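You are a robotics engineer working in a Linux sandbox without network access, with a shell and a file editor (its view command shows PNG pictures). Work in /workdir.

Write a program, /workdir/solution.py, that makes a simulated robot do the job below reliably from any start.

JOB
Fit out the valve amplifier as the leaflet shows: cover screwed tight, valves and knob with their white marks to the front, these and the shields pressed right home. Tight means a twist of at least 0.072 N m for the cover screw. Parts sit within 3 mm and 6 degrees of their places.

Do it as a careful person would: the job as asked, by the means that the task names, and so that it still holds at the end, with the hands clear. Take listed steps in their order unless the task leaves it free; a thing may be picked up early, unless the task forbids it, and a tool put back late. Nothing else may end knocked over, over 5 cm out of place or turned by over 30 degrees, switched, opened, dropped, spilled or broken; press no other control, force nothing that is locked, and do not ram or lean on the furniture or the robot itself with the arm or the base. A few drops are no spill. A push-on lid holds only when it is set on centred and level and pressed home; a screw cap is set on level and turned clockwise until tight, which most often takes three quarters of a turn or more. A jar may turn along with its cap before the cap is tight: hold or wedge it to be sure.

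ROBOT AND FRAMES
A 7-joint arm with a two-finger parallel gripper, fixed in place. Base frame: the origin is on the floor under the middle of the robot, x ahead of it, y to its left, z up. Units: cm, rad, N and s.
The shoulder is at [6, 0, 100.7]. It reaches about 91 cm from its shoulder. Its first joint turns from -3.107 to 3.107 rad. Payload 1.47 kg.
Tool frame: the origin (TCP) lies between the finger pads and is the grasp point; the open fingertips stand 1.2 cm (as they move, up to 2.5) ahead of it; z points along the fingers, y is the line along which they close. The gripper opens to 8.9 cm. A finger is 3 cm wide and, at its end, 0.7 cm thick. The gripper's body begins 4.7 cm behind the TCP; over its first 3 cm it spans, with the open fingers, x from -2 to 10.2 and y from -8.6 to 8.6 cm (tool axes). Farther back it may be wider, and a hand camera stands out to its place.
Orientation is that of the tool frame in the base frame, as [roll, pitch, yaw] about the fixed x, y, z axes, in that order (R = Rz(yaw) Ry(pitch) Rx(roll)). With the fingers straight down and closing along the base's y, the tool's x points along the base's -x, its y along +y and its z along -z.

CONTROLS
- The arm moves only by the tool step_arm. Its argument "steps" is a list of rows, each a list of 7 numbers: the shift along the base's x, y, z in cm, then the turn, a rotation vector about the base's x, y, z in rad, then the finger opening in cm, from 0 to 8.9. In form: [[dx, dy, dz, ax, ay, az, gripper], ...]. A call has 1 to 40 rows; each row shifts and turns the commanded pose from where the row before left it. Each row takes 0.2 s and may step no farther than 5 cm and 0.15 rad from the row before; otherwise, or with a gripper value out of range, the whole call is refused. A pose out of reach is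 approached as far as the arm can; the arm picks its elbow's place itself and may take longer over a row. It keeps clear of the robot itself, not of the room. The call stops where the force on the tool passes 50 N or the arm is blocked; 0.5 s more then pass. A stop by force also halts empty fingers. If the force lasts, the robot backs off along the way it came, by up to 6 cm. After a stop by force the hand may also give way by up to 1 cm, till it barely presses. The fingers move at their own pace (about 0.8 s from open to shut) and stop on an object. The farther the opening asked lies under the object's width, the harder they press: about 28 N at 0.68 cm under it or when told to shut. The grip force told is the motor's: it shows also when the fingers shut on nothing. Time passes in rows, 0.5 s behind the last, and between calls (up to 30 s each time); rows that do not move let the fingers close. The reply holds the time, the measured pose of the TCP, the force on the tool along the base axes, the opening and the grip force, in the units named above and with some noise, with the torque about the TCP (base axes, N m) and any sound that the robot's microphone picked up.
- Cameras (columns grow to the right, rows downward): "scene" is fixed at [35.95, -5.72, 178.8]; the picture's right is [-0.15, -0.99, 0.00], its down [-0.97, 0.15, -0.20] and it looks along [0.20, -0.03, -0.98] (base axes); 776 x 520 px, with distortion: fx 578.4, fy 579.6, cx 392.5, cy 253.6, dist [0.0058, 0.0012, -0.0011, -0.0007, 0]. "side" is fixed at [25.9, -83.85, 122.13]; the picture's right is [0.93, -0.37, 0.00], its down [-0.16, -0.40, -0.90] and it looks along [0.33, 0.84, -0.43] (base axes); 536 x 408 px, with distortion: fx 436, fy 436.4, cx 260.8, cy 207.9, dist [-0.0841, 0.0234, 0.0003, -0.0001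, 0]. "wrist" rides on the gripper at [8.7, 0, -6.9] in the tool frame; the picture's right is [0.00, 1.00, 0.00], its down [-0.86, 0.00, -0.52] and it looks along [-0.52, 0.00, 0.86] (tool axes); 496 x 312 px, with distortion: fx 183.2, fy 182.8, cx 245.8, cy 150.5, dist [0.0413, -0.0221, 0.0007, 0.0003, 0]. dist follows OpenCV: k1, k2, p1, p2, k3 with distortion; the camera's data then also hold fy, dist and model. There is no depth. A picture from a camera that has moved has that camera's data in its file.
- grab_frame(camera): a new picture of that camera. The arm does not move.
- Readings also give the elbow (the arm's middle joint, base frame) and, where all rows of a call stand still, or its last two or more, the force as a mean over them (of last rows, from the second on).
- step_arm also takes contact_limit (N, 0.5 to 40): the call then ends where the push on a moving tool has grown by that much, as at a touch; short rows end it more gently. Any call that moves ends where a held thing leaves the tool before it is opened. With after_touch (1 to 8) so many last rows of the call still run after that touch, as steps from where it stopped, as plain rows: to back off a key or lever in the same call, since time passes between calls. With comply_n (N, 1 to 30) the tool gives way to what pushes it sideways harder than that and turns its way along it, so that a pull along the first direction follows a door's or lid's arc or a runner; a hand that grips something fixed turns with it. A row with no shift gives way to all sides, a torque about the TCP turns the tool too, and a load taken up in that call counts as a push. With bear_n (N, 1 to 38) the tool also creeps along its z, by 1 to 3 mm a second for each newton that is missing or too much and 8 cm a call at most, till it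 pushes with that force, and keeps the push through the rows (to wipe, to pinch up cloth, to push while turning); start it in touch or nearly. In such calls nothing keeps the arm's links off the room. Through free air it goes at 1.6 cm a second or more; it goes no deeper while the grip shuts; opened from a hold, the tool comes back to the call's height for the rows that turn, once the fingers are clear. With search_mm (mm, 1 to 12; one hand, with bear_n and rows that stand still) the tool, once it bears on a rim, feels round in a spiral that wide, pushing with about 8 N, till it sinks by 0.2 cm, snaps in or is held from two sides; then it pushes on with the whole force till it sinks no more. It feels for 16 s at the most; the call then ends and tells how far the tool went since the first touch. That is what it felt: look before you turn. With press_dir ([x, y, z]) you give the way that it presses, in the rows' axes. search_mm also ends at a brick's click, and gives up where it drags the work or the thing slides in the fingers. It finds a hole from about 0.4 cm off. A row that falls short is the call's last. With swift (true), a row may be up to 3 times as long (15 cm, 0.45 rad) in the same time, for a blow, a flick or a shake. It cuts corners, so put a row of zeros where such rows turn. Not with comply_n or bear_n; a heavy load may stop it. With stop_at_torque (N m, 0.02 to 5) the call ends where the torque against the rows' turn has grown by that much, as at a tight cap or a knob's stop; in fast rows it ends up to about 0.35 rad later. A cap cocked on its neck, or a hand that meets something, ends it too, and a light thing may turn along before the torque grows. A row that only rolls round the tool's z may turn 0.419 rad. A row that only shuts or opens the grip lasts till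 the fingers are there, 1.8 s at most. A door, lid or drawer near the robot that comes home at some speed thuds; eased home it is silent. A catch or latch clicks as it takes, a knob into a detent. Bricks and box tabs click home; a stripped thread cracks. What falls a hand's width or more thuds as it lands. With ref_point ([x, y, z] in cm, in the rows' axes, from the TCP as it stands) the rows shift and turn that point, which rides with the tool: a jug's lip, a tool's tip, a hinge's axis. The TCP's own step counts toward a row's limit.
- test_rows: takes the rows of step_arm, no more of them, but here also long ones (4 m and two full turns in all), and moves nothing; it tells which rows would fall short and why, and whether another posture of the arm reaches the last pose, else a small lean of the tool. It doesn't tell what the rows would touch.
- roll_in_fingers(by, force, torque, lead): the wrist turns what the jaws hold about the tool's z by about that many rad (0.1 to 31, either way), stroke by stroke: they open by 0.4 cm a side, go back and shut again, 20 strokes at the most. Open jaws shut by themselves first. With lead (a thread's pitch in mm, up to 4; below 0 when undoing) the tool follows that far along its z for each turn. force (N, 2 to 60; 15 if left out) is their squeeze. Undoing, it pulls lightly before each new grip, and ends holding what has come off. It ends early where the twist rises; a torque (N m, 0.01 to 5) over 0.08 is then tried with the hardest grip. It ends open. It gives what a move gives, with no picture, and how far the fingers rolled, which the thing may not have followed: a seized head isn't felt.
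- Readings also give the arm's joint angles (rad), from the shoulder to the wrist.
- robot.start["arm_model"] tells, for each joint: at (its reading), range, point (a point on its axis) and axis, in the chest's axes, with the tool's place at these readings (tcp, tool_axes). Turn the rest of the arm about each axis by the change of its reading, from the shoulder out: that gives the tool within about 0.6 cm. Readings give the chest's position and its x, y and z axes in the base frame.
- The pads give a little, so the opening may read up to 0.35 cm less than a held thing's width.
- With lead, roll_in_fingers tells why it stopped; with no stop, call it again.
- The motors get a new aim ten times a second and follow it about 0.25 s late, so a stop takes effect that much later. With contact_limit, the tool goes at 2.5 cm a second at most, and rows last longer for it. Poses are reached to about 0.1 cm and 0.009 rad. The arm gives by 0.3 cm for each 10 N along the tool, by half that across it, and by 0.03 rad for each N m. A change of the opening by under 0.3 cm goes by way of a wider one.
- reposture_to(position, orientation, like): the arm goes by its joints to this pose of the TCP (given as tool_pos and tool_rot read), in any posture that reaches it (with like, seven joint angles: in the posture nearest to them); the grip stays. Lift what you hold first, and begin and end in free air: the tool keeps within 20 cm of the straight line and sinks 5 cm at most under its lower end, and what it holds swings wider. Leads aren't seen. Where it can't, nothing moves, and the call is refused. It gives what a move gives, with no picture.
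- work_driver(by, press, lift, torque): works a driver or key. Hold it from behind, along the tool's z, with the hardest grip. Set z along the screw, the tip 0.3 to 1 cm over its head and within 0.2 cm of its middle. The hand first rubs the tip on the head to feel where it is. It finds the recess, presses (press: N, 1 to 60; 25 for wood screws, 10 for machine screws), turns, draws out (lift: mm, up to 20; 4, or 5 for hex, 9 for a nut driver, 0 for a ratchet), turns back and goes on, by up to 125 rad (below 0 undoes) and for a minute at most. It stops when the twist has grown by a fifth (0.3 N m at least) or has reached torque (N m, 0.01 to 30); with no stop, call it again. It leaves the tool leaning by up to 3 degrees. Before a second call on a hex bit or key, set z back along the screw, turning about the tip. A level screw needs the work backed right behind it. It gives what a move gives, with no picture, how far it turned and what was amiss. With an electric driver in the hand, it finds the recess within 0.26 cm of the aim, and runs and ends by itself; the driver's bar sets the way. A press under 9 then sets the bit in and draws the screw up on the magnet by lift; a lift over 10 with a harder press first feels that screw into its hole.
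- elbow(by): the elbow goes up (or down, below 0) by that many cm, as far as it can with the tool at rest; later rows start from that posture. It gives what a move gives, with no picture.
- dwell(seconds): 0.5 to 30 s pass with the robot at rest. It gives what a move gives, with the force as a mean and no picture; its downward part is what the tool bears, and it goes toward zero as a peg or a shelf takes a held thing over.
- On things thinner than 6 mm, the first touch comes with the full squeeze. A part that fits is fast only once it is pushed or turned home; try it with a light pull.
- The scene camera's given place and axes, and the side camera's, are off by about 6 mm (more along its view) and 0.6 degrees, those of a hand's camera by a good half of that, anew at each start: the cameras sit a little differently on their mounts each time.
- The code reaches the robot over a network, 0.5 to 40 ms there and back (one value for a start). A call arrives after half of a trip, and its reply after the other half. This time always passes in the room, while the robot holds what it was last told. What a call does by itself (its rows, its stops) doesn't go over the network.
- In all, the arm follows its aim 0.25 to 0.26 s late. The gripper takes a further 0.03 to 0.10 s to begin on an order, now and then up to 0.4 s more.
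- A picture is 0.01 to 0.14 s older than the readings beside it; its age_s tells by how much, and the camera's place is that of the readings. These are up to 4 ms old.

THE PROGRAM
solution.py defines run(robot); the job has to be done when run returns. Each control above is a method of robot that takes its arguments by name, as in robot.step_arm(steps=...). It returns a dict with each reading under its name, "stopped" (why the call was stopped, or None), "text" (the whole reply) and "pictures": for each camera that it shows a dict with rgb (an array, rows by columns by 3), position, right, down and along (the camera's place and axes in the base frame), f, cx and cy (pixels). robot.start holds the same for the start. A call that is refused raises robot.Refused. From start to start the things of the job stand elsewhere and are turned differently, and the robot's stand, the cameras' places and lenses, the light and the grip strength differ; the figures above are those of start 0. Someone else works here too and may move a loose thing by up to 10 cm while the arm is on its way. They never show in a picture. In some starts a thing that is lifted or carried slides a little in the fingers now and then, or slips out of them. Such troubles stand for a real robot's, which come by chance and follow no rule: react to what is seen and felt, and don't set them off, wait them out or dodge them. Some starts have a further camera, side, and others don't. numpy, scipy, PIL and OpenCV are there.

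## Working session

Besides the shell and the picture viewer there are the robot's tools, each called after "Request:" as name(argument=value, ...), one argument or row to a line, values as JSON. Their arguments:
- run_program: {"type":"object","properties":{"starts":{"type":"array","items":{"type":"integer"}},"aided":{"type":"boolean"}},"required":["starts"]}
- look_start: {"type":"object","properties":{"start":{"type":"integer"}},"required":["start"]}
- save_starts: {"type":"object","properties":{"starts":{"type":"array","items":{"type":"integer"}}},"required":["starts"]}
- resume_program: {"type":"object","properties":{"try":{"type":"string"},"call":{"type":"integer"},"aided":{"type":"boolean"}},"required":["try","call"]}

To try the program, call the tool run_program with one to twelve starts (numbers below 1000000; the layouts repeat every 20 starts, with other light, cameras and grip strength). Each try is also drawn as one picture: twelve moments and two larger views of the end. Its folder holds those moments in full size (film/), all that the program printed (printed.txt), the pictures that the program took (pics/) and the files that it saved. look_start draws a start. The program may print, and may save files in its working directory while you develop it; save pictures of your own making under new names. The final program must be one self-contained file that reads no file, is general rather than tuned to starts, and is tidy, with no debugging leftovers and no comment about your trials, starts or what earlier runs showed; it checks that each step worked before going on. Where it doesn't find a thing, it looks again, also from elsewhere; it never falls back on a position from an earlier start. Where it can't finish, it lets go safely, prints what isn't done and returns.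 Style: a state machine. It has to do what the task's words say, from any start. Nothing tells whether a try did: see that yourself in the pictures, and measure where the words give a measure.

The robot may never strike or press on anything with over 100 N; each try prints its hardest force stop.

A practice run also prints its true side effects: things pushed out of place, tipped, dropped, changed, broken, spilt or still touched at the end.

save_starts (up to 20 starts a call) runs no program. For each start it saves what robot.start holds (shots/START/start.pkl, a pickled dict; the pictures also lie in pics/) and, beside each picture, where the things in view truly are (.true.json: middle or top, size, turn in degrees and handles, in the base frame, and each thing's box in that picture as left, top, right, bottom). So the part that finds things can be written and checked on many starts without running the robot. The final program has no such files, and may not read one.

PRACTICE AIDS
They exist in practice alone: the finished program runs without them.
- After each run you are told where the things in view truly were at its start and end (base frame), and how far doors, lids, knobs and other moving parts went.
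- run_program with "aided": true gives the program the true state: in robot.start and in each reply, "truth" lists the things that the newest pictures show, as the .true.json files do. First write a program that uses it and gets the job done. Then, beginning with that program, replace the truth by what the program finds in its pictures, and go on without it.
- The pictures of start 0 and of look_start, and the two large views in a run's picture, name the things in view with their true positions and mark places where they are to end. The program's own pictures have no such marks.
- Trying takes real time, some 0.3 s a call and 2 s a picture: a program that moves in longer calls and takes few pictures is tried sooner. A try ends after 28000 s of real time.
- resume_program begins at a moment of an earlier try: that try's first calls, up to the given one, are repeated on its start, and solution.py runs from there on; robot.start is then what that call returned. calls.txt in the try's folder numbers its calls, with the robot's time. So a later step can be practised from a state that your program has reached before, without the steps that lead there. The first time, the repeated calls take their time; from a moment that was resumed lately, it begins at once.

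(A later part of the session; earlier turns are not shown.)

```bash
cd /workdir; cat src/f_job.py
```

```text
# ---------------------------------------------------------------------------------------------------- the job

# Spots that the hand's camera searches: how far beyond the chassis and how far to its left.
SWEEP_SPOTS = ((10, 28), (10, -28), (-6, 30), (-6, -30), (22, -8), (22, 12), (10, 48), (10, -48))
KNOB_TOLERANCE = math.radians(3.5)


class Odds:
    """How likely a hole is at each level offset from its site. Tries that miss it narrow that down."""
    SPOTS = np.stack(np.meshgrid(*[np.arange(-55, 56) * 0.02] * 2), -1)

    def __init__(self, yaw, spread, catch, middle=(0.0, 0.0)):
        """The spread is along the pads and across them; a try that is within catch of the hole finds it."""
        self.catch = catch
        self.odds = (4.0 + (((self.SPOTS - middle) @ rot_z(yaw)[:2, :2] / spread) ** 2).sum(2)) ** -3

    def best(self):
        return self.SPOTS.reshape(-1, 2)[np.argmax(cv2.GaussianBlur(self.odds, (0, 0), 0.5 * self.catch / 0.02))]

    def missed(self, spot, by=0.0, by_less_than=math.inf):
        away = np.linalg.norm(self.SPOTS - spot, axis=2)
        self.odds[(away < max(by, self.catch)) | (away > by_less_than)] *= 0.15


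class State(Enum):
    SURVEY = auto()
    CALIBRATE = auto()
    SWEEP = auto()
    NEXT = auto()
    LOCATE = auto()
    APPROACH = auto()
    GRASP = auto()
    CARRY = auto()
    SET_DOWN = auto()
    FEEL_IN = auto()
    DRIVE = auto()
    PRESS_IN = auto()
    RELEASE = auto()
    PRESS_TOP = auto()
    CHECK = auto()
    TURN_KNOB = auto()
    PUT_BACK = auto()
    SEEK = auto()
    INSPECT = auto()
    TUMBLE = auto()
    RECOVER = auto()
    GIVE_UP = auto()
    FINISH = auto()
    DONE = auto()


class Job:
    """The state machine. Each state is a method that does its step, checks it and names the next state."""
    TRIES = 10

    def __init__(self, robot):
        self.robot, self.world, self.arm = robot, World(), Arm(robot)
        self.kin = Kinematics(robot.start)
        self.planner, self.eyes = Planner(self.kin, self.world), Eyes(robot, self.arm, self.world)
        self.steps, self.undone = list(STEPS), []
        self.surveys, self.troubles, self.tumbles, self.calibrated = 0, 0, 0, False
        self.scene = None       # the newest picture of the fixed camera
        self.picture = None     # the newest picture of the part over its place
        self.part = None        # the part in work, as it last stood
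        self.astray = False     # whether it stands badly at its place and is to be taken again
        self.lost = None        # where it was last known to be, while it is lost
        self.spots = []         # where it is to be looked for, and how far round each spot
        self.hold = None        # how it is to sit, or sits, in the fingers
        self.holding = False
        self.bias = None        # a hold as the camera showed it, and as it was
        self.yaw = 0.0          # the part's yaw at its place

    @property
    def action(self):
        return self.steps[0][0]

    @property
    def place(self):
        return self.steps[0][1]

    @property
    def site(self):
        return self.part.foot if self.action == 'put back' else self.world.site(self.place)

    def run(self, state=State.SURVEY):
        while state is not State.DONE:
            self.planner.whim = 0.7 * self.troubles
            try:
                state = getattr(self, state.name.lower())()
            except (Trouble, self.robot.Refused) as trouble:
                print(f'{state.name.lower()}: {trouble}')
                self.troubles += 1
                last_resort = {State.GIVE_UP: State.FINISH, State.FINISH: State.DONE}
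                state = last_resort.get(state, State.RECOVER if self.troubles < self.TRIES else State.GIVE_UP)
        if self.undone:
            print('Not done: ' + ', '.join(f'{action} the {place.name}' for action, place in self.undone))
        else:
            print('The amplifier is fitted out.')

    # ------------------------------------------------------------------------------------------------ moves

    def go(self, pose):
        """Go to a pose by a path that keeps clear."""
        spheres = hand_spheres(max(self.arm.gap, self.arm.opening))
        if self.holding:
            spheres = np.r_[spheres, self.hold.spheres()]
        path = self.planner.route(self.arm.pose, self.arm.joints[6], pose, spheres, self.hold.kind if self.holding else None)
        if path is None:
            raise NoWay('there is no clear way')
        arrived = self.arm.follow(path)
        row = int(np.argmin(np.linalg.norm(path[:, :3] - self.arm.position, axis=1)))
        if self.holding:        # a slip is felt some rows late
            self.check_grip(path[max(row - 4, 0), :3])
        if not arrived:
            reason = self.arm.reply['stopped'] or 'out of reach'
            self.arm.line(path[max(row - 2, 0)], pace=1.0, touch=15.0)
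            raise Trouble(f'the arm was stopped on its way: {reason}')

    def go_to_see(self, spot, height, side=None, slant=0.4):
        """Bring the hand's camera over a spot; tells whether that could be done."""
        try:
            self.go(self.planner.view(spot, self.arm.pose, height, side, slant))
        except NoWay:
            return False
        return True

    def rise_to(self, z):
        """Go straight up till the TCP is at least that high."""
        self.arm.line(shifted(self.arm.pose, UP * max(z - self.arm.position[2], 0.3)), pace=1.5)

    def park(self, choice=0):
        """Draw the arm back to where it hides least of the work from the fixed camera, or to the next best place."""
        data, here = self.robot.start['pictures']['scene'], self.kin.polar(self.arm.pose, self.arm.joints[6])
        eye, along = np.array(data['position']), np.array(data['along'])
        middle = eye + along * (BENCH_Z - eye[2]) / along[2] if self.world.chassis is None else self.world.chassis.foot
        azimuth = self.kin.azimuth(middle)
        sights = unit(middle + np.outer(np.arange(-40, 41, 10), rot_z(azimuth)[:, 1]) - eye)

        def in_the_way(polar):
            wrist = self.kin.from_polar(polar)[:3] + UP * 25.0
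            return np.maximum(16.0 - np.linalg.norm(np.cross(wrist - eye, sights), axis=1), 0).sum() + abs(polar[0] - here[0])

        parks = sorted((np.array([azimuth + side, 30.0, BENCH_Z + 31.0, np.clip(here[3], -1.7, 1.7), 0.0])
                        for side in (-0.9, 0.0, 0.9)), key=in_the_way)
        park = parks[choice % len(parks)]
        if self.calibrated:
            self.go(self.kin.from_polar(park))
        elif not self.arm.follow(self.planner.between([here, park])):
            raise Trouble('the arm cannot draw back')
        self.raise_elbow()

    def raise_elbow(self):
        """In free air, bring an elbow that has drifted aside back to where the planner takes it to be."""
        joints = self.kin.solve(self.arm.pose[None])[0][0]
        if 0.15 < np.abs(joints - self.arm.joints)[3:].max() < 1.5 and abs(joints[6]) < MAX_ROLL + 0.2:
            self.arm.reposture(joints)

    def check_grip(self, last_seen=None):
        if abs(self.arm.gap - self.hold.width + 0.1) > 0.35:
            if self.holding:
                self.lost = self.arm.position if last_seen is None else last_seen
            self.holding = False
            raise Trouble(f'the {self.hold.kind} is not in the fingers')

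    def foot_height(self):
        """Height of the held part's foot over its site."""
        return self.arm.at(self.hold.foot)[2] - self.site[2]

    def foot_offset(self):
        """How far the held part's foot is off its site, along x and y."""
        return (self.arm.at(self.hold.foot) - self.site)[:2]

    def over(self, height, offset=(0.0, 0.0), twist=0.0):
        """The hand pose that has the held part's foot that high over its site."""
        return self.hold.pose(self.site + np.r_[offset, height], self.yaw + twist)

    def poise(self, offset):
        """Bring the held part down its site's axis, to just over where it meets; tells whether it touched nothing."""
        arm, place = self.arm, self.place
        high = place.clear > place.meet + 0.5 and self.foot_height() > place.clear - 1.0
        if self.foot_height() < place.meet + 0.2:
            arm.line(shifted(arm.pose, UP * (place.meet + 0.4 - self.foot_height())), pace=0.3, touch=12.0)
        for gate in [place.clear + 0.5] * bool(high) + [place.meet + 0.4]:
            if not arm.line(self.over(gate, offset), pace=0.4, touch=3.0):
                return False
            arm.align(self.over(gate, offset), self.hold.foot, 0.06)
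        return True

    def lower(self, offset=(0.0, 0.0)):
        """Lower the held part until it touches."""
        if self.poise(offset):
            self.arm.line(self.over(self.place.home - 0.6, offset), pace=0.12, touch=3.0)

    def push(self, offset, limits):
        """Press in small steps until the part snaps home or resists, then ease off. The limits hold outside and inside.

        Till it touches, the part is kept on its aim; from then on the hand goes where the seat leads it."""
        arm, place, touched = self.arm, self.place, False
        for _ in range(60):
            depth = place.meet - self.foot_height()
            if arm.snapped or self.foot_height() < place.home - 0.5 or arm.load > np.interp(depth, (0.1, 0.5), limits):
                break
            touched = touched or arm.load > 1.5 or depth > 0.3
            down = DOWN * (0.12 if arm.load < 4.0 else 0.08)
            if touched:
                arm.give_way(down, self.hold.foot if self.holding else None)
            else:
                arm.nudge(down + 0.6 * np.r_[offset - self.foot_offset(), 0.0])
        arm.nudge(UP * GIVE * max(arm.load - 1.0, 0.0))

    def run_down(self, weight):
        """Load the screwdriver and let it run while it sinks; tells whether the screw has got tight."""
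        arm, spot, stalls, sunk = self.arm, self.foot_offset(), 0, math.inf
        for _ in range(8):
            if arm.load - weight < 4.5:
                arm.nudge(np.r_[0.7 * (spot - self.foot_offset()), -0.08])      # under load the arm creeps sideways
        while sunk > 0.08 or stalls == 1:
            before = self.foot_height()
            stalls = stalls + 1 if arm.run_screwdriver() else 0
            self.check_grip()
            sunk = before - self.foot_height()
            if stalls > 1 or (stalls and self.foot_height() < self.place.home + 0.15):
                return True
        return False

    def look_holding(self):
        """Measure how the part sits in the fingers; returns the picture, less what the part hides."""
        picture = self.eyes.hand()
        seen = self.eyes.held(picture, self.hold)
        if seen is not None:
            seen = seen.moved(*self.bias)
            if seen.kind != 'tool' or math.dist(seen.foot, self.hold.foot) > 0.25:      # its far tip is measured roughly
                self.hold = seen
        self.eyes.mask(picture, self.hold.spheres())
        return picture

    def follow_chassis(self, seen, doubt):
        """Take over a new measure of the chassis if it differs by more than its doubt; tells whether it did."""
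        place = self.place
        moved = math.dist(seen.point(place.u, place.v, DECK), self.world.site(place)) > doubt
        if moved or abs(wrap(seen.yaw - self.world.chassis.yaw)) > 0.1 * doubt:
            self.world.chassis = seen
        return seen is self.world.chassis

    def step_done(self):
        self.steps.pop(0)
        self.troubles, self.tumbles = 0, 0
        return State.NEXT

    def take_again(self, part, reason):
        """The part stands badly at its place, and counts as a loose one again."""
        self.world.fitted.remove(self.place)
        self.world.loose.append(part)
        self.part, self.astray = part, True
        raise Trouble(reason)

    # ----------------------------------------------------------------------------------------------- states

    def survey(self):
        """Find the chassis and the loose things with the fixed camera."""
        self.park(self.surveys)
        self.surveys += 1
        self.scene = self.eyes.fixed()
        if self.calibrated:
            chassis = self.eyes.refind_chassis(self.scene)
            if chassis is not None:
                self.follow_chassis(chassis, 1.0)
        else:
            chassis = find_chassis(self.scene, self.scene.on_level(self.scene.centre, self.world.bench), 55.0)
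            if chassis is None:
                raise Trouble('the chassis is not in sight')
            self.world.chassis = chassis
        self.eyes.take_stock(self.scene, self.world.chassis.foot, 55.0)
        return State.SWEEP if self.calibrated else State.CALIBRATE

    def calibrate(self):
        """Measure the chassis and the hand camera's mount from three views, then correct the fixed camera."""
        sign, pictures = math.copysign(1.0, -self.arm.joints[6]), []
        for yaw, tilt in ((1.7 * sign, -0.1), (0.0, 0.35), (-1.7 * sign, 0.2)):
            target = self.world.chassis.point(-1.5, 0.0, DECK)
            self.go(self.planner.view(target, self.arm.pose, 21.0, yaws=[yaw], tilts=[tilt]))
            pictures.append(self.eyes.hand())
        chassis = find_chassis(pictures[1], self.world.chassis.foot, 14.0)
        if chassis is None:
            raise Trouble('the chassis is not where it was seen')
        self.eyes.mount, self.world.chassis, miss = calibrate(pictures, chassis, self.eyes.mount)
        if miss > 0.4:
            raise Trouble('the views of the chassis do not agree')
        self.calibrated = True
        self.eyes.correct(self.scene)
        self.eyes.take_stock(self.scene, self.world.chassis.foot, 55.0)
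        return State.SWEEP

    def sweep(self):
        """Search round the chassis with the hand's camera for what is still missing."""
        world = self.world
        needed = {HOLDER.get(place.kind, place.kind) for _, place in self.steps}
        outward = rot_z(self.kin.azimuth(world.chassis.foot))
        small = [thing.foot for thing in world.loose if thing.kind in ('cover', 'shield', 'block', 'knob')]
        middle = np.mean(small or [world.chassis.foot], axis=0)
        spots = [world.chassis.foot + outward @ (*spot, 0.0) for spot in SWEEP_SPOTS]
        for spot in sorted(spots, key=lambda spot: math.dist(spot, middle)):
            if not any(map(world.lacks, needed)):
                break
            self.rise_to(world.bench + 29.0)
            if self.go_to_see(spot, 42.0):
                self.eyes.take_stock(self.eyes.hand(), spot, 24.0)
        return State.NEXT

    def next(self):
        if not self.steps:
            return State.FINISH
        if self.holding:
            return State.PUT_BACK if self.action == 'put back' else State.TUMBLE if self.hold.kind in FALLEN else State.CARRY
        if self.action == 'put back':
            self.undone.append(self.steps[0])
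            return self.step_done()
        if self.place in self.world.fitted:
< truncated lines 321-379 >
...ttle of the knob or the screwdriver shows in the fingers, so only changes from this view will count.
        self.bias = (seen if seen and part.kind in ('knob', 'tool') else self.hold, self.hold)
        self.holding, self.astray, self.lost, arm.snapped = True, False, None, False
        self.world.take(part)
        free = arm.line(shifted(grasp, UP * self.world.pull_out(part)), pace=0.6, touch=20.0)
        self.check_grip()
        if not free:
            raise Trouble(f'the {part.kind} does not come free')
        return State.NEXT

    def carry(self):
        """Bring the part over its place, and look at how it sits in the fingers and where the chassis is."""
        self.yaw, _ = self.planner.choose_yaw(self.hold, self.place)
        for _ in range(3):
            self.go(self.over(self.place.clear + 2.0))
            former = self.hold
            self.picture = self.look_holding()
            chassis = self.eyes.fit_chassis(self.picture, self.world.chassis)
            moved = chassis.score > CHASSIS_FIT and self.follow_chassis(chassis, 0.45)
            if not moved and math.dist(former.foot, self.hold.foot) < 0.4 and abs(former.spin - self.hold.spin) < 0.07:
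                break
        return {'cover': State.SET_DOWN, 'screw': State.FEEL_IN, 'tool': State.DRIVE}.get(self.place.kind, State.PRESS_IN)

    def set_down(self):
        """Lower the cover to the deck, and centre it on its posts from just above."""
        self.lower()
        rest = self.foot_height()
        if abs(rest) > 0.4:
            raise Trouble('the cover does not come down on the deck')
        self.arm.align(self.over(rest + 0.1), self.hold.foot, 0.025)
        self.check_grip()
        return State.RELEASE

    def feel_in(self):
        """Peck with the screw until it is in the cover's hole, then slide it over the post until it drops in."""
        arm, place = self.arm, self.place
        cover = fit_thing(self.picture, self.world.at_home(PLACES[0]), 0.6, 0.1)
        hole = self.world.hole_offset(cover, place) * (cover.score > 0.5)       # the fingers may hide the cover
        spread = (0.16, 0.11)       # the screw leans most easily along the pads
        in_cover = Odds(arm.pose[3], spread, 0.13, hole * max(1 - 0.06 / max(np.linalg.norm(hole), 1e-6), 0))
        in_post = Odds(arm.pose[3], spread, 0.08)
        arm.line(self.over(place.clear + 0.5, in_cover.best()), touch=3.0)
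        for _ in range(20):
            if self.foot_height() > POST + 0.1:
                arm.align(self.over(place.meet + 0.25, in_cover.best()), self.hold.foot, 0.05)
                arm.line(self.over(place.home - 0.2, in_cover.best()), pace=0.1, touch=2.5)
            else:
                arm.bear(2.5, rows=7, slide=in_post.best() - self.foot_offset())
            if self.foot_height() < POST - 0.15:
                break
            (in_cover if self.foot_height() > POST + 0.1 else in_post).missed(self.foot_offset())
        if self.foot_height() > place.home + 0.15:
            arm.bear(3.0, rows=10)
        self.check_grip()
        if not -0.25 < self.foot_height() - place.home < 0.4 or np.linalg.norm(self.foot_offset()) > 0.4:
            raise Trouble(f'the {place.name} does not drop into its post')
        return State.RELEASE

    def drive(self):
        """Feel for the screw's recess with the bit, and run the screw down until the twist has reached its mark."""
        arm, place = self.arm, self.place
        arm.nudge(np.zeros(3))
        odds, weight = Odds(arm.pose[3], (0.25, 0.14), 0.17), arm.load
        for _ in range(10):
            self.lower(odds.best())
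            spot, on_head = self.foot_offset(), self.foot_height() > place.home + 0.15
            tight = self.run_down(weight)
            arm.line(shifted(arm.pose, UP * (place.clear + 0.6 - self.foot_height())), pace=0.3)
            if tight:
                return self.step_done()
            odds.missed(spot, *((0.0, 0.65) if on_head else (0.4,)))
            self.look_holding()
        raise Trouble(f'the {place.name} does not get tight')

    def press_in(self):
        """Set the part on its socket or shaft and press until it snaps home, or at least stands well in."""
        odds, yaw, keyed = Odds(self.arm.pose[3], (0.12, 0.08), 0.15), self.yaw, self.place.kind in VALVES
        for twist in (0.0, 0.09, -0.09, 0.0, 0.0, 0.0, 0.16, -0.16):
            self.yaw = yaw + twist * keyed
            spot = odds.best() if self.yaw == yaw else np.zeros(2)
            self.poise(spot)
            self.push(spot, (9.0, 16.0) if keyed else (7.0, 11.0))
            self.check_grip()
            if self.yaw == yaw:
                odds.missed(self.foot_offset())
            if not self.arm.snapped:
                self.look_holding()
            if self.arm.snapped or self.foot_height() < self.place.meet - 0.6:
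                return State.RELEASE
        raise Trouble(f'the {self.place.name} does not go in')

    def let_go(self, part):
        self.arm.fingers(self.hold.opening)
        self.holding = False
        self.rise_to(part.foot[2] + KINDS[part.kind].height + 5.0)

    def release(self):
        self.world.fitted.append(self.place)
        self.let_go(self.world.at_home(self.place))
        return State.CHECK if self.arm.snapped or self.place.kind in ('cover', 'screw') else State.PRESS_TOP

    def press_top(self):
        """Press on a part that is in but not home with the shut fingertips."""
        grip, self.hold = self.hold, self.planner.choose_press(self.hold, self.place, self.yaw)
        self.arm.fingers(0.0)
        self.arm.line(self.over(self.place.meet + 0.8))
        self.lower()
        self.push(np.zeros(2), (14.0, 28.0))
        part = Thing(grip.kind, self.site + UP * self.foot_height(), self.yaw)
        self.rise_to(self.arm.position[2] + 4.0)
        self.hold = grip
        if not self.arm.snapped:
            self.take_again(part, f'the {self.place.name} does not snap home')
        return State.CHECK

    def check(self):
        """Look at the part in its place. A valve or shield that has snapped in is home, and can only face the right way."""
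        place, home = self.place, self.world.at_home(self.place)
        if place.kind in VALVES or place.kind == 'shield':
            return self.step_done()
        seen, whole = self.eyes.part(self.eyes.hand(), home, 0.5)
        if not whole:
            self.go(self.planner.view(home.foot, self.arm.pose, 20.0, side=self.troubles * 2.0))
            seen, whole = self.eyes.part(self.eyes.hand(), home, 0.5)
        if not whole:
            raise Trouble(f'the {place.name} does not show at its place')
        if place.kind == 'cover' and max(np.linalg.norm(self.world.hole_offset(seen, head)) for head in HEADS) > 0.22:
            self.take_again(replace(seen, yaw=self.yaw + wrap(seen.yaw - home.yaw)), 'the cover is off its posts')
        if place.kind == 'knob' and abs(wrap(seen.yaw - home.yaw)) > KNOB_TOLERANCE:
            self.part = replace(home, yaw=seen.yaw)
            return State.TURN_KNOB
        return self.step_done()

    def turn_knob(self):
        """Take the knob again and turn its mark to the front."""
        arm, knob = self.arm, self.part
        error = wrap(knob.yaw - self.yaw)
        arm.opening = self.hold.opening
        self.go(self.over(self.place.clear + 2.0))
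        if arm.line(self.over(self.place.home + 0.15), touch=4.0):
            arm.align(self.over(self.place.home + 0.15), self.hold.foot, 0.06)
            arm.fingers(self.hold.width - 1.0)
            arm.line(self.over(self.place.home + 0.15, twist=-error))
        self.let_go(knob)
        self.troubles += 1
        return State.CHECK if self.troubles < self.TRIES else State.GIVE_UP

    def put_back(self):
        """Stand the held part where it came from; if that is a holder, look first whether it has been moved."""
        arm, world, place = self.arm, self.world, self.place
        self.yaw = self.part.yaw
        if self.part.hole is not None and self.troubles % 4 < 3:
            kind, number = self.part.hole
            former, = world.of_kind(kind)
            short = self.hold.hidden_ahead(15.0) + 3.0 * (self.troubles % 4)
            self.go(self.over(15.0, -short * rot_z(self.yaw - self.hold.spin)[:2, 0]))
            found = self.eyes.take_stock(self.look_holding(), former.foot, 14.0, [kind])
            if not found:
                raise Trouble(f'the {kind} is not in sight')
            foot = found[0].point(*HOLES[kind][number][1:])
            if math.dist(foot, self.part.foot) > 0.5:
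                self.part = replace(self.part, foot=foot, yaw=self.part.yaw + wrap(found[0].yaw - former.yaw))
                self.yaw = self.part.yaw
        self.go(self.over(place.clear + 1.5))
        odds = Odds(arm.pose[3], (0.4, 0.25), 0.45)
        for _ in range(5):
            self.lower(odds.best())
            odds.missed(self.foot_offset())
            if self.part.hole is not None and self.foot_height() > 0.6:
                arm.feel_round()
            self.check_grip()
            if abs(self.foot_height()) < 0.6:
                self.let_go(self.part)
                world.restore(self.part)
                return self.step_done()
        raise Trouble(f'the {place.name} does not go back')

    def seek(self):
        """List where a lost part may be: where the fixed camera shows something new, or else round where it was lost."""
        world, kind = self.world, self.place.kind
        near = next((thing.foot for thing in world.of_kind(kind)), self.site) if self.lost is None else self.lost
        world.loose = [thing for thing in world.loose
                       if thing.kind not in WAYS[kind] or (thing.score and not thing.is_like(self.part))]
        self.arm.opening = 8.9
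        self.park(self.troubles // 3)
        reach = min(1.5 * KINDS[kind].width, 7.0)
        self.spots = [(spot, reach) for spot in self.eyes.novelties(kind, near, 2 + self.troubles // 2) if world.away(spot) < 12.0]
        self.spots.insert(1, (world.ground(near[None])[0], 2 * reach))
        return State.INSPECT

    def inspect(self):
        """Look at the next of those spots from four sides. If the part is there, choose a hold for the way that it lies."""
        world, kind = self.world, self.place.kind
        spot, reach = self.spots.pop(0)
        self.raise_elbow()
        height = 17.0 + max(KINDS[way].height for way in WAYS[kind])
        sides = self.kin.azimuth(spot) + np.array([2.3, 0.8, -0.8, -2.3]) * math.copysign(1.0, -self.arm.joints[6])
        pictures = [self.eyes.hand() for side in sides + 0.3 * (self.troubles % 3 - 1) if self.go_to_see(spot, height, side, 0.7)]
        guesses = [thing for thing in world.seats(kind) if math.dist(thing.foot[:2], spot[:2]) < reach + 2.0]
        part = Hunt(pictures, world).find(kind, spot, reach, guesses) if len(pictures) > 1 else Thing(kind, spot)
        self.found = part
        if part.score < Hunt.PROOF[kind]:
            if self.spots:
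                return State.INSPECT
            raise Trouble(f'the lost {kind} is not found')
        if math.dist(part.foot[:2], spot[:2]) > 5.0:
            self.spots.insert(0, (part.foot, 3.5))
            return State.INSPECT
        marks = [mark for picture in pictures if (mark := self.eyes.mark(picture, part.kind, part.foot, np.eye(3))) is not None]
        part.yaw = min(marks, key=lambda mark: np.abs(wrap(np.array(marks) - mark)).sum(), default=part.yaw)
        cost, self.hold, self.part = self.planner.choose_pinch(part) if part.kind in FALLEN else (*self.planner.choose_hold(part, self.place), part)
        self.lost = part.foot
        world.loose.append(self.part)
        if self.hold is None:
            raise Trouble(f'the hand has no room at the {part.kind}')
        self.arm.opening = self.hold.opening
        self.go(self.planner.hover(self.hold.pose(self.part.foot, self.part.yaw), self.part))
        self.raise_elbow()
        return State.GRASP

    def tumble(self):
        """Set a fallen part down on free ground, a quarter turn nearer to upright."""
        _, spot, rest = self.planner.choose_rest(self.hold, self.arm.position)
        if spot is None:
            raise Trouble(f'there is no room to set the {self.hold.kind} down')
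        self.go(shifted(rest, UP * 2.5))
        self.raise_elbow()
        self.arm.line(shifted(rest, DOWN * 1.5), pace=0.2, touch=3.0)
        self.check_grip()
        if self.arm.position[2] > rest[2] + 1.5:
            raise Trouble(f'something is in the way of the {self.hold.kind}')
        self.let_go(self.part)
        self.rise_to(self.world.bench + 17.0)
        self.lost, self.spots, self.tumbles = spot, [(spot, 3.5)], self.tumbles + 1
        if self.tumbles % 4 == 0:
            raise Trouble(f'the {self.place.name} does not stand up')
        return State.INSPECT

    def recover(self):
        """Get clear, look at the chassis or the whole bench anew, and take up the step again."""
        arm = self.arm
        if self.holding:
            self.check_grip()
            free = not arm.snapped and arm.line(shifted(arm.pose, UP * max(self.place.clear + 2.0 - self.foot_height(), 0.3)),
                                                pace=0.3, touch=20.0)
            if not free and self.action == 'fit' and np.linalg.norm(self.foot_offset()) < 0.6:
                return State.RELEASE
            self.rise_to(arm.position[2] + self.world.bench + 18.0 - arm.at(self.hold.foot)[2])
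            chassis = self.eyes.refind_chassis(self.look_holding())
            if chassis is not None:
                self.follow_chassis(chassis, 0.45)
            return State.NEXT
        arm.fingers(max(arm.opening, arm.gap + 1.4))
        if self.part is not None and math.dist(arm.position[:2], self.part.foot[:2]) < 4.0:
            arm.line(max(arm.pose, self.planner.hover(arm.pose, self.part), key=lambda pose: pose[2]))
        self.rise_to(self.world.bench + 20.0)
        return State.NEXT if self.calibrated and (self.troubles % 2 or self.lost is not None) else State.SURVEY

    def give_up(self):
        """Leave the rest undone. What is held goes back where it stood or, failing that, is set down where it is."""
        self.undone += [step for step in self.steps if step not in self.undone]
        if self.holding and self.action != 'put back':
            self.steps, self.troubles = [('put back', way_back(self.place.name, self.hold.kind))], 0
            return State.RECOVER
        if self.holding:
            self.arm.line(shifted(self.arm.pose, UP * (self.world.bench - 0.5 - self.arm.at(self.hold.foot)[2])), touch=3.0)
            self.arm.fingers(self.hold.opening)
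            self.holding = False
        return State.FINISH

    def finish(self):
        """Leave the hand open and clear of the work."""
        self.rise_to(self.world.bench + 26.0)
        self.park()
        return State.DONE


def run(robot):
    Job(robot).run()
```

```bash
cd /workdir; sed -n 318,382p src/f_job.py
```

```text
            self.undone.append(self.steps[0])
            return self.step_done()
        if self.place in self.world.fitted:
            return State.CHECK
        if self.lost is not None and self.place.kind in WAYS:
            return State.SEEK
        return State.APPROACH if self.astray else State.LOCATE

    def locate(self):
        """Look at where a part of the kind should stand, from several sides if need be, and choose the part and its hold."""
        kind = self.place.kind
        height, slant = (22.0, 0.7) if kind in VALVES else (42.0, 0.4) if kind == 'tool' else (27.0, 0.4)
        self.arm.opening = 8.9
        self.raise_elbow()
        for aim in sorted(self.world.of_kind(kind), key=lambda thing: math.dist(thing.foot, self.arm.position)):
            front = aim.yaw if kind in VALVES else self.kin.azimuth(aim.foot) + math.pi
            for side in (front if kind in (*VALVES, 'tool') else None, front + 0.8, front - 0.8, front + 1.7, front - 1.7):
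                if not self.go_to_see(aim.foot, height, side, slant):
                    continue
                picture = self.eyes.hand()
                fresh = self.eyes.take_stock(picture, aim.foot, 17.0)
                offers = [thing for holder in fresh for thing in [holder, *self.world.contents(holder)] if thing.kind == kind]
                if kind == 'tool' and not offers:       # from close by it may hide its stand
                    offers = [aim]
                seen = [self.eyes.part(picture, offer, 0.9 if kind == 'tool' else 0.35) for offer in offers]
                parts = [part for part, whole in seen if whole]
                options = [(*self.planner.choose_hold(part, self.place), part) for part in parts]
                if options:
                    _, self.hold, self.part = min(options, key=lambda option: option[0])
                    if self.hold is None:
                        raise Trouble(f'the hand has no room at the {kind}')
                    return State.APPROACH
        self.world.doubt(HOLDER.get(kind, kind))
        if kind in WAYS and self.troubles > 1:      # it may have been knocked over
            return State.SEEK
        raise Trouble(f'no {kind} is found')

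    def approach(self):
        """Hover at the part and measure it from close by."""
        self.arm.opening = self.hold.opening
        self.go(self.planner.hover(self.hold.pose(self.part.foot, self.part.yaw), self.part))
        seen, _ = self.eyes.part(self.eyes.hand(), self.part, 0.6)
        if seen is None or math.dist(seen.foot, self.part.foot) > 0.5 or abs(wrap(seen.yaw - self.part.yaw)) > 0.3:
            raise Trouble(f'the {self.part.kind} no longer stands as it did')
        self.part = seen
        return State.GRASP

    def grasp(self):
        """Go in, shut the fingers and draw the part out."""
        arm, part = self.arm, self.part
        grasp = self.hold.pose(part.foot, part.yaw)
        arm.line(self.planner.hover(grasp, part))
        if not arm.line(grasp, touch=4.0):
            raise Trouble(f'the hand touched something on its way to the {part.kind}')
        arm.align(grasp, np.array([0.0, 0.0, 1.5]), 0.08)
        arm.fingers(self.hold.width - 1.0)
        self.check_grip()
        self.hold = replace(self.hold, foot=arm.axes.T @ (part.foot - arm.position) * [1, 0, 1])
        seen = self.eyes.held(self.eyes.hand(), self.hold)
        if seen is not None and abs((seen.top() - self.hold.top()) @ tool_axes(0.0, self.hold.lean)[0]) > 0.8:
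            raise Trouble(f'the {part.kind} has been moved')
        # Little of the knob or the screwdriver shows in the fingers, so only changes from this view will count.
        self.bias = (seen if seen and part.kind in ('knob', 'tool') else self.hold, self.hold)
        self.holding, self.astray, self.lost, arm.snapped = True, False, None, False
        self.world.take(part)
```

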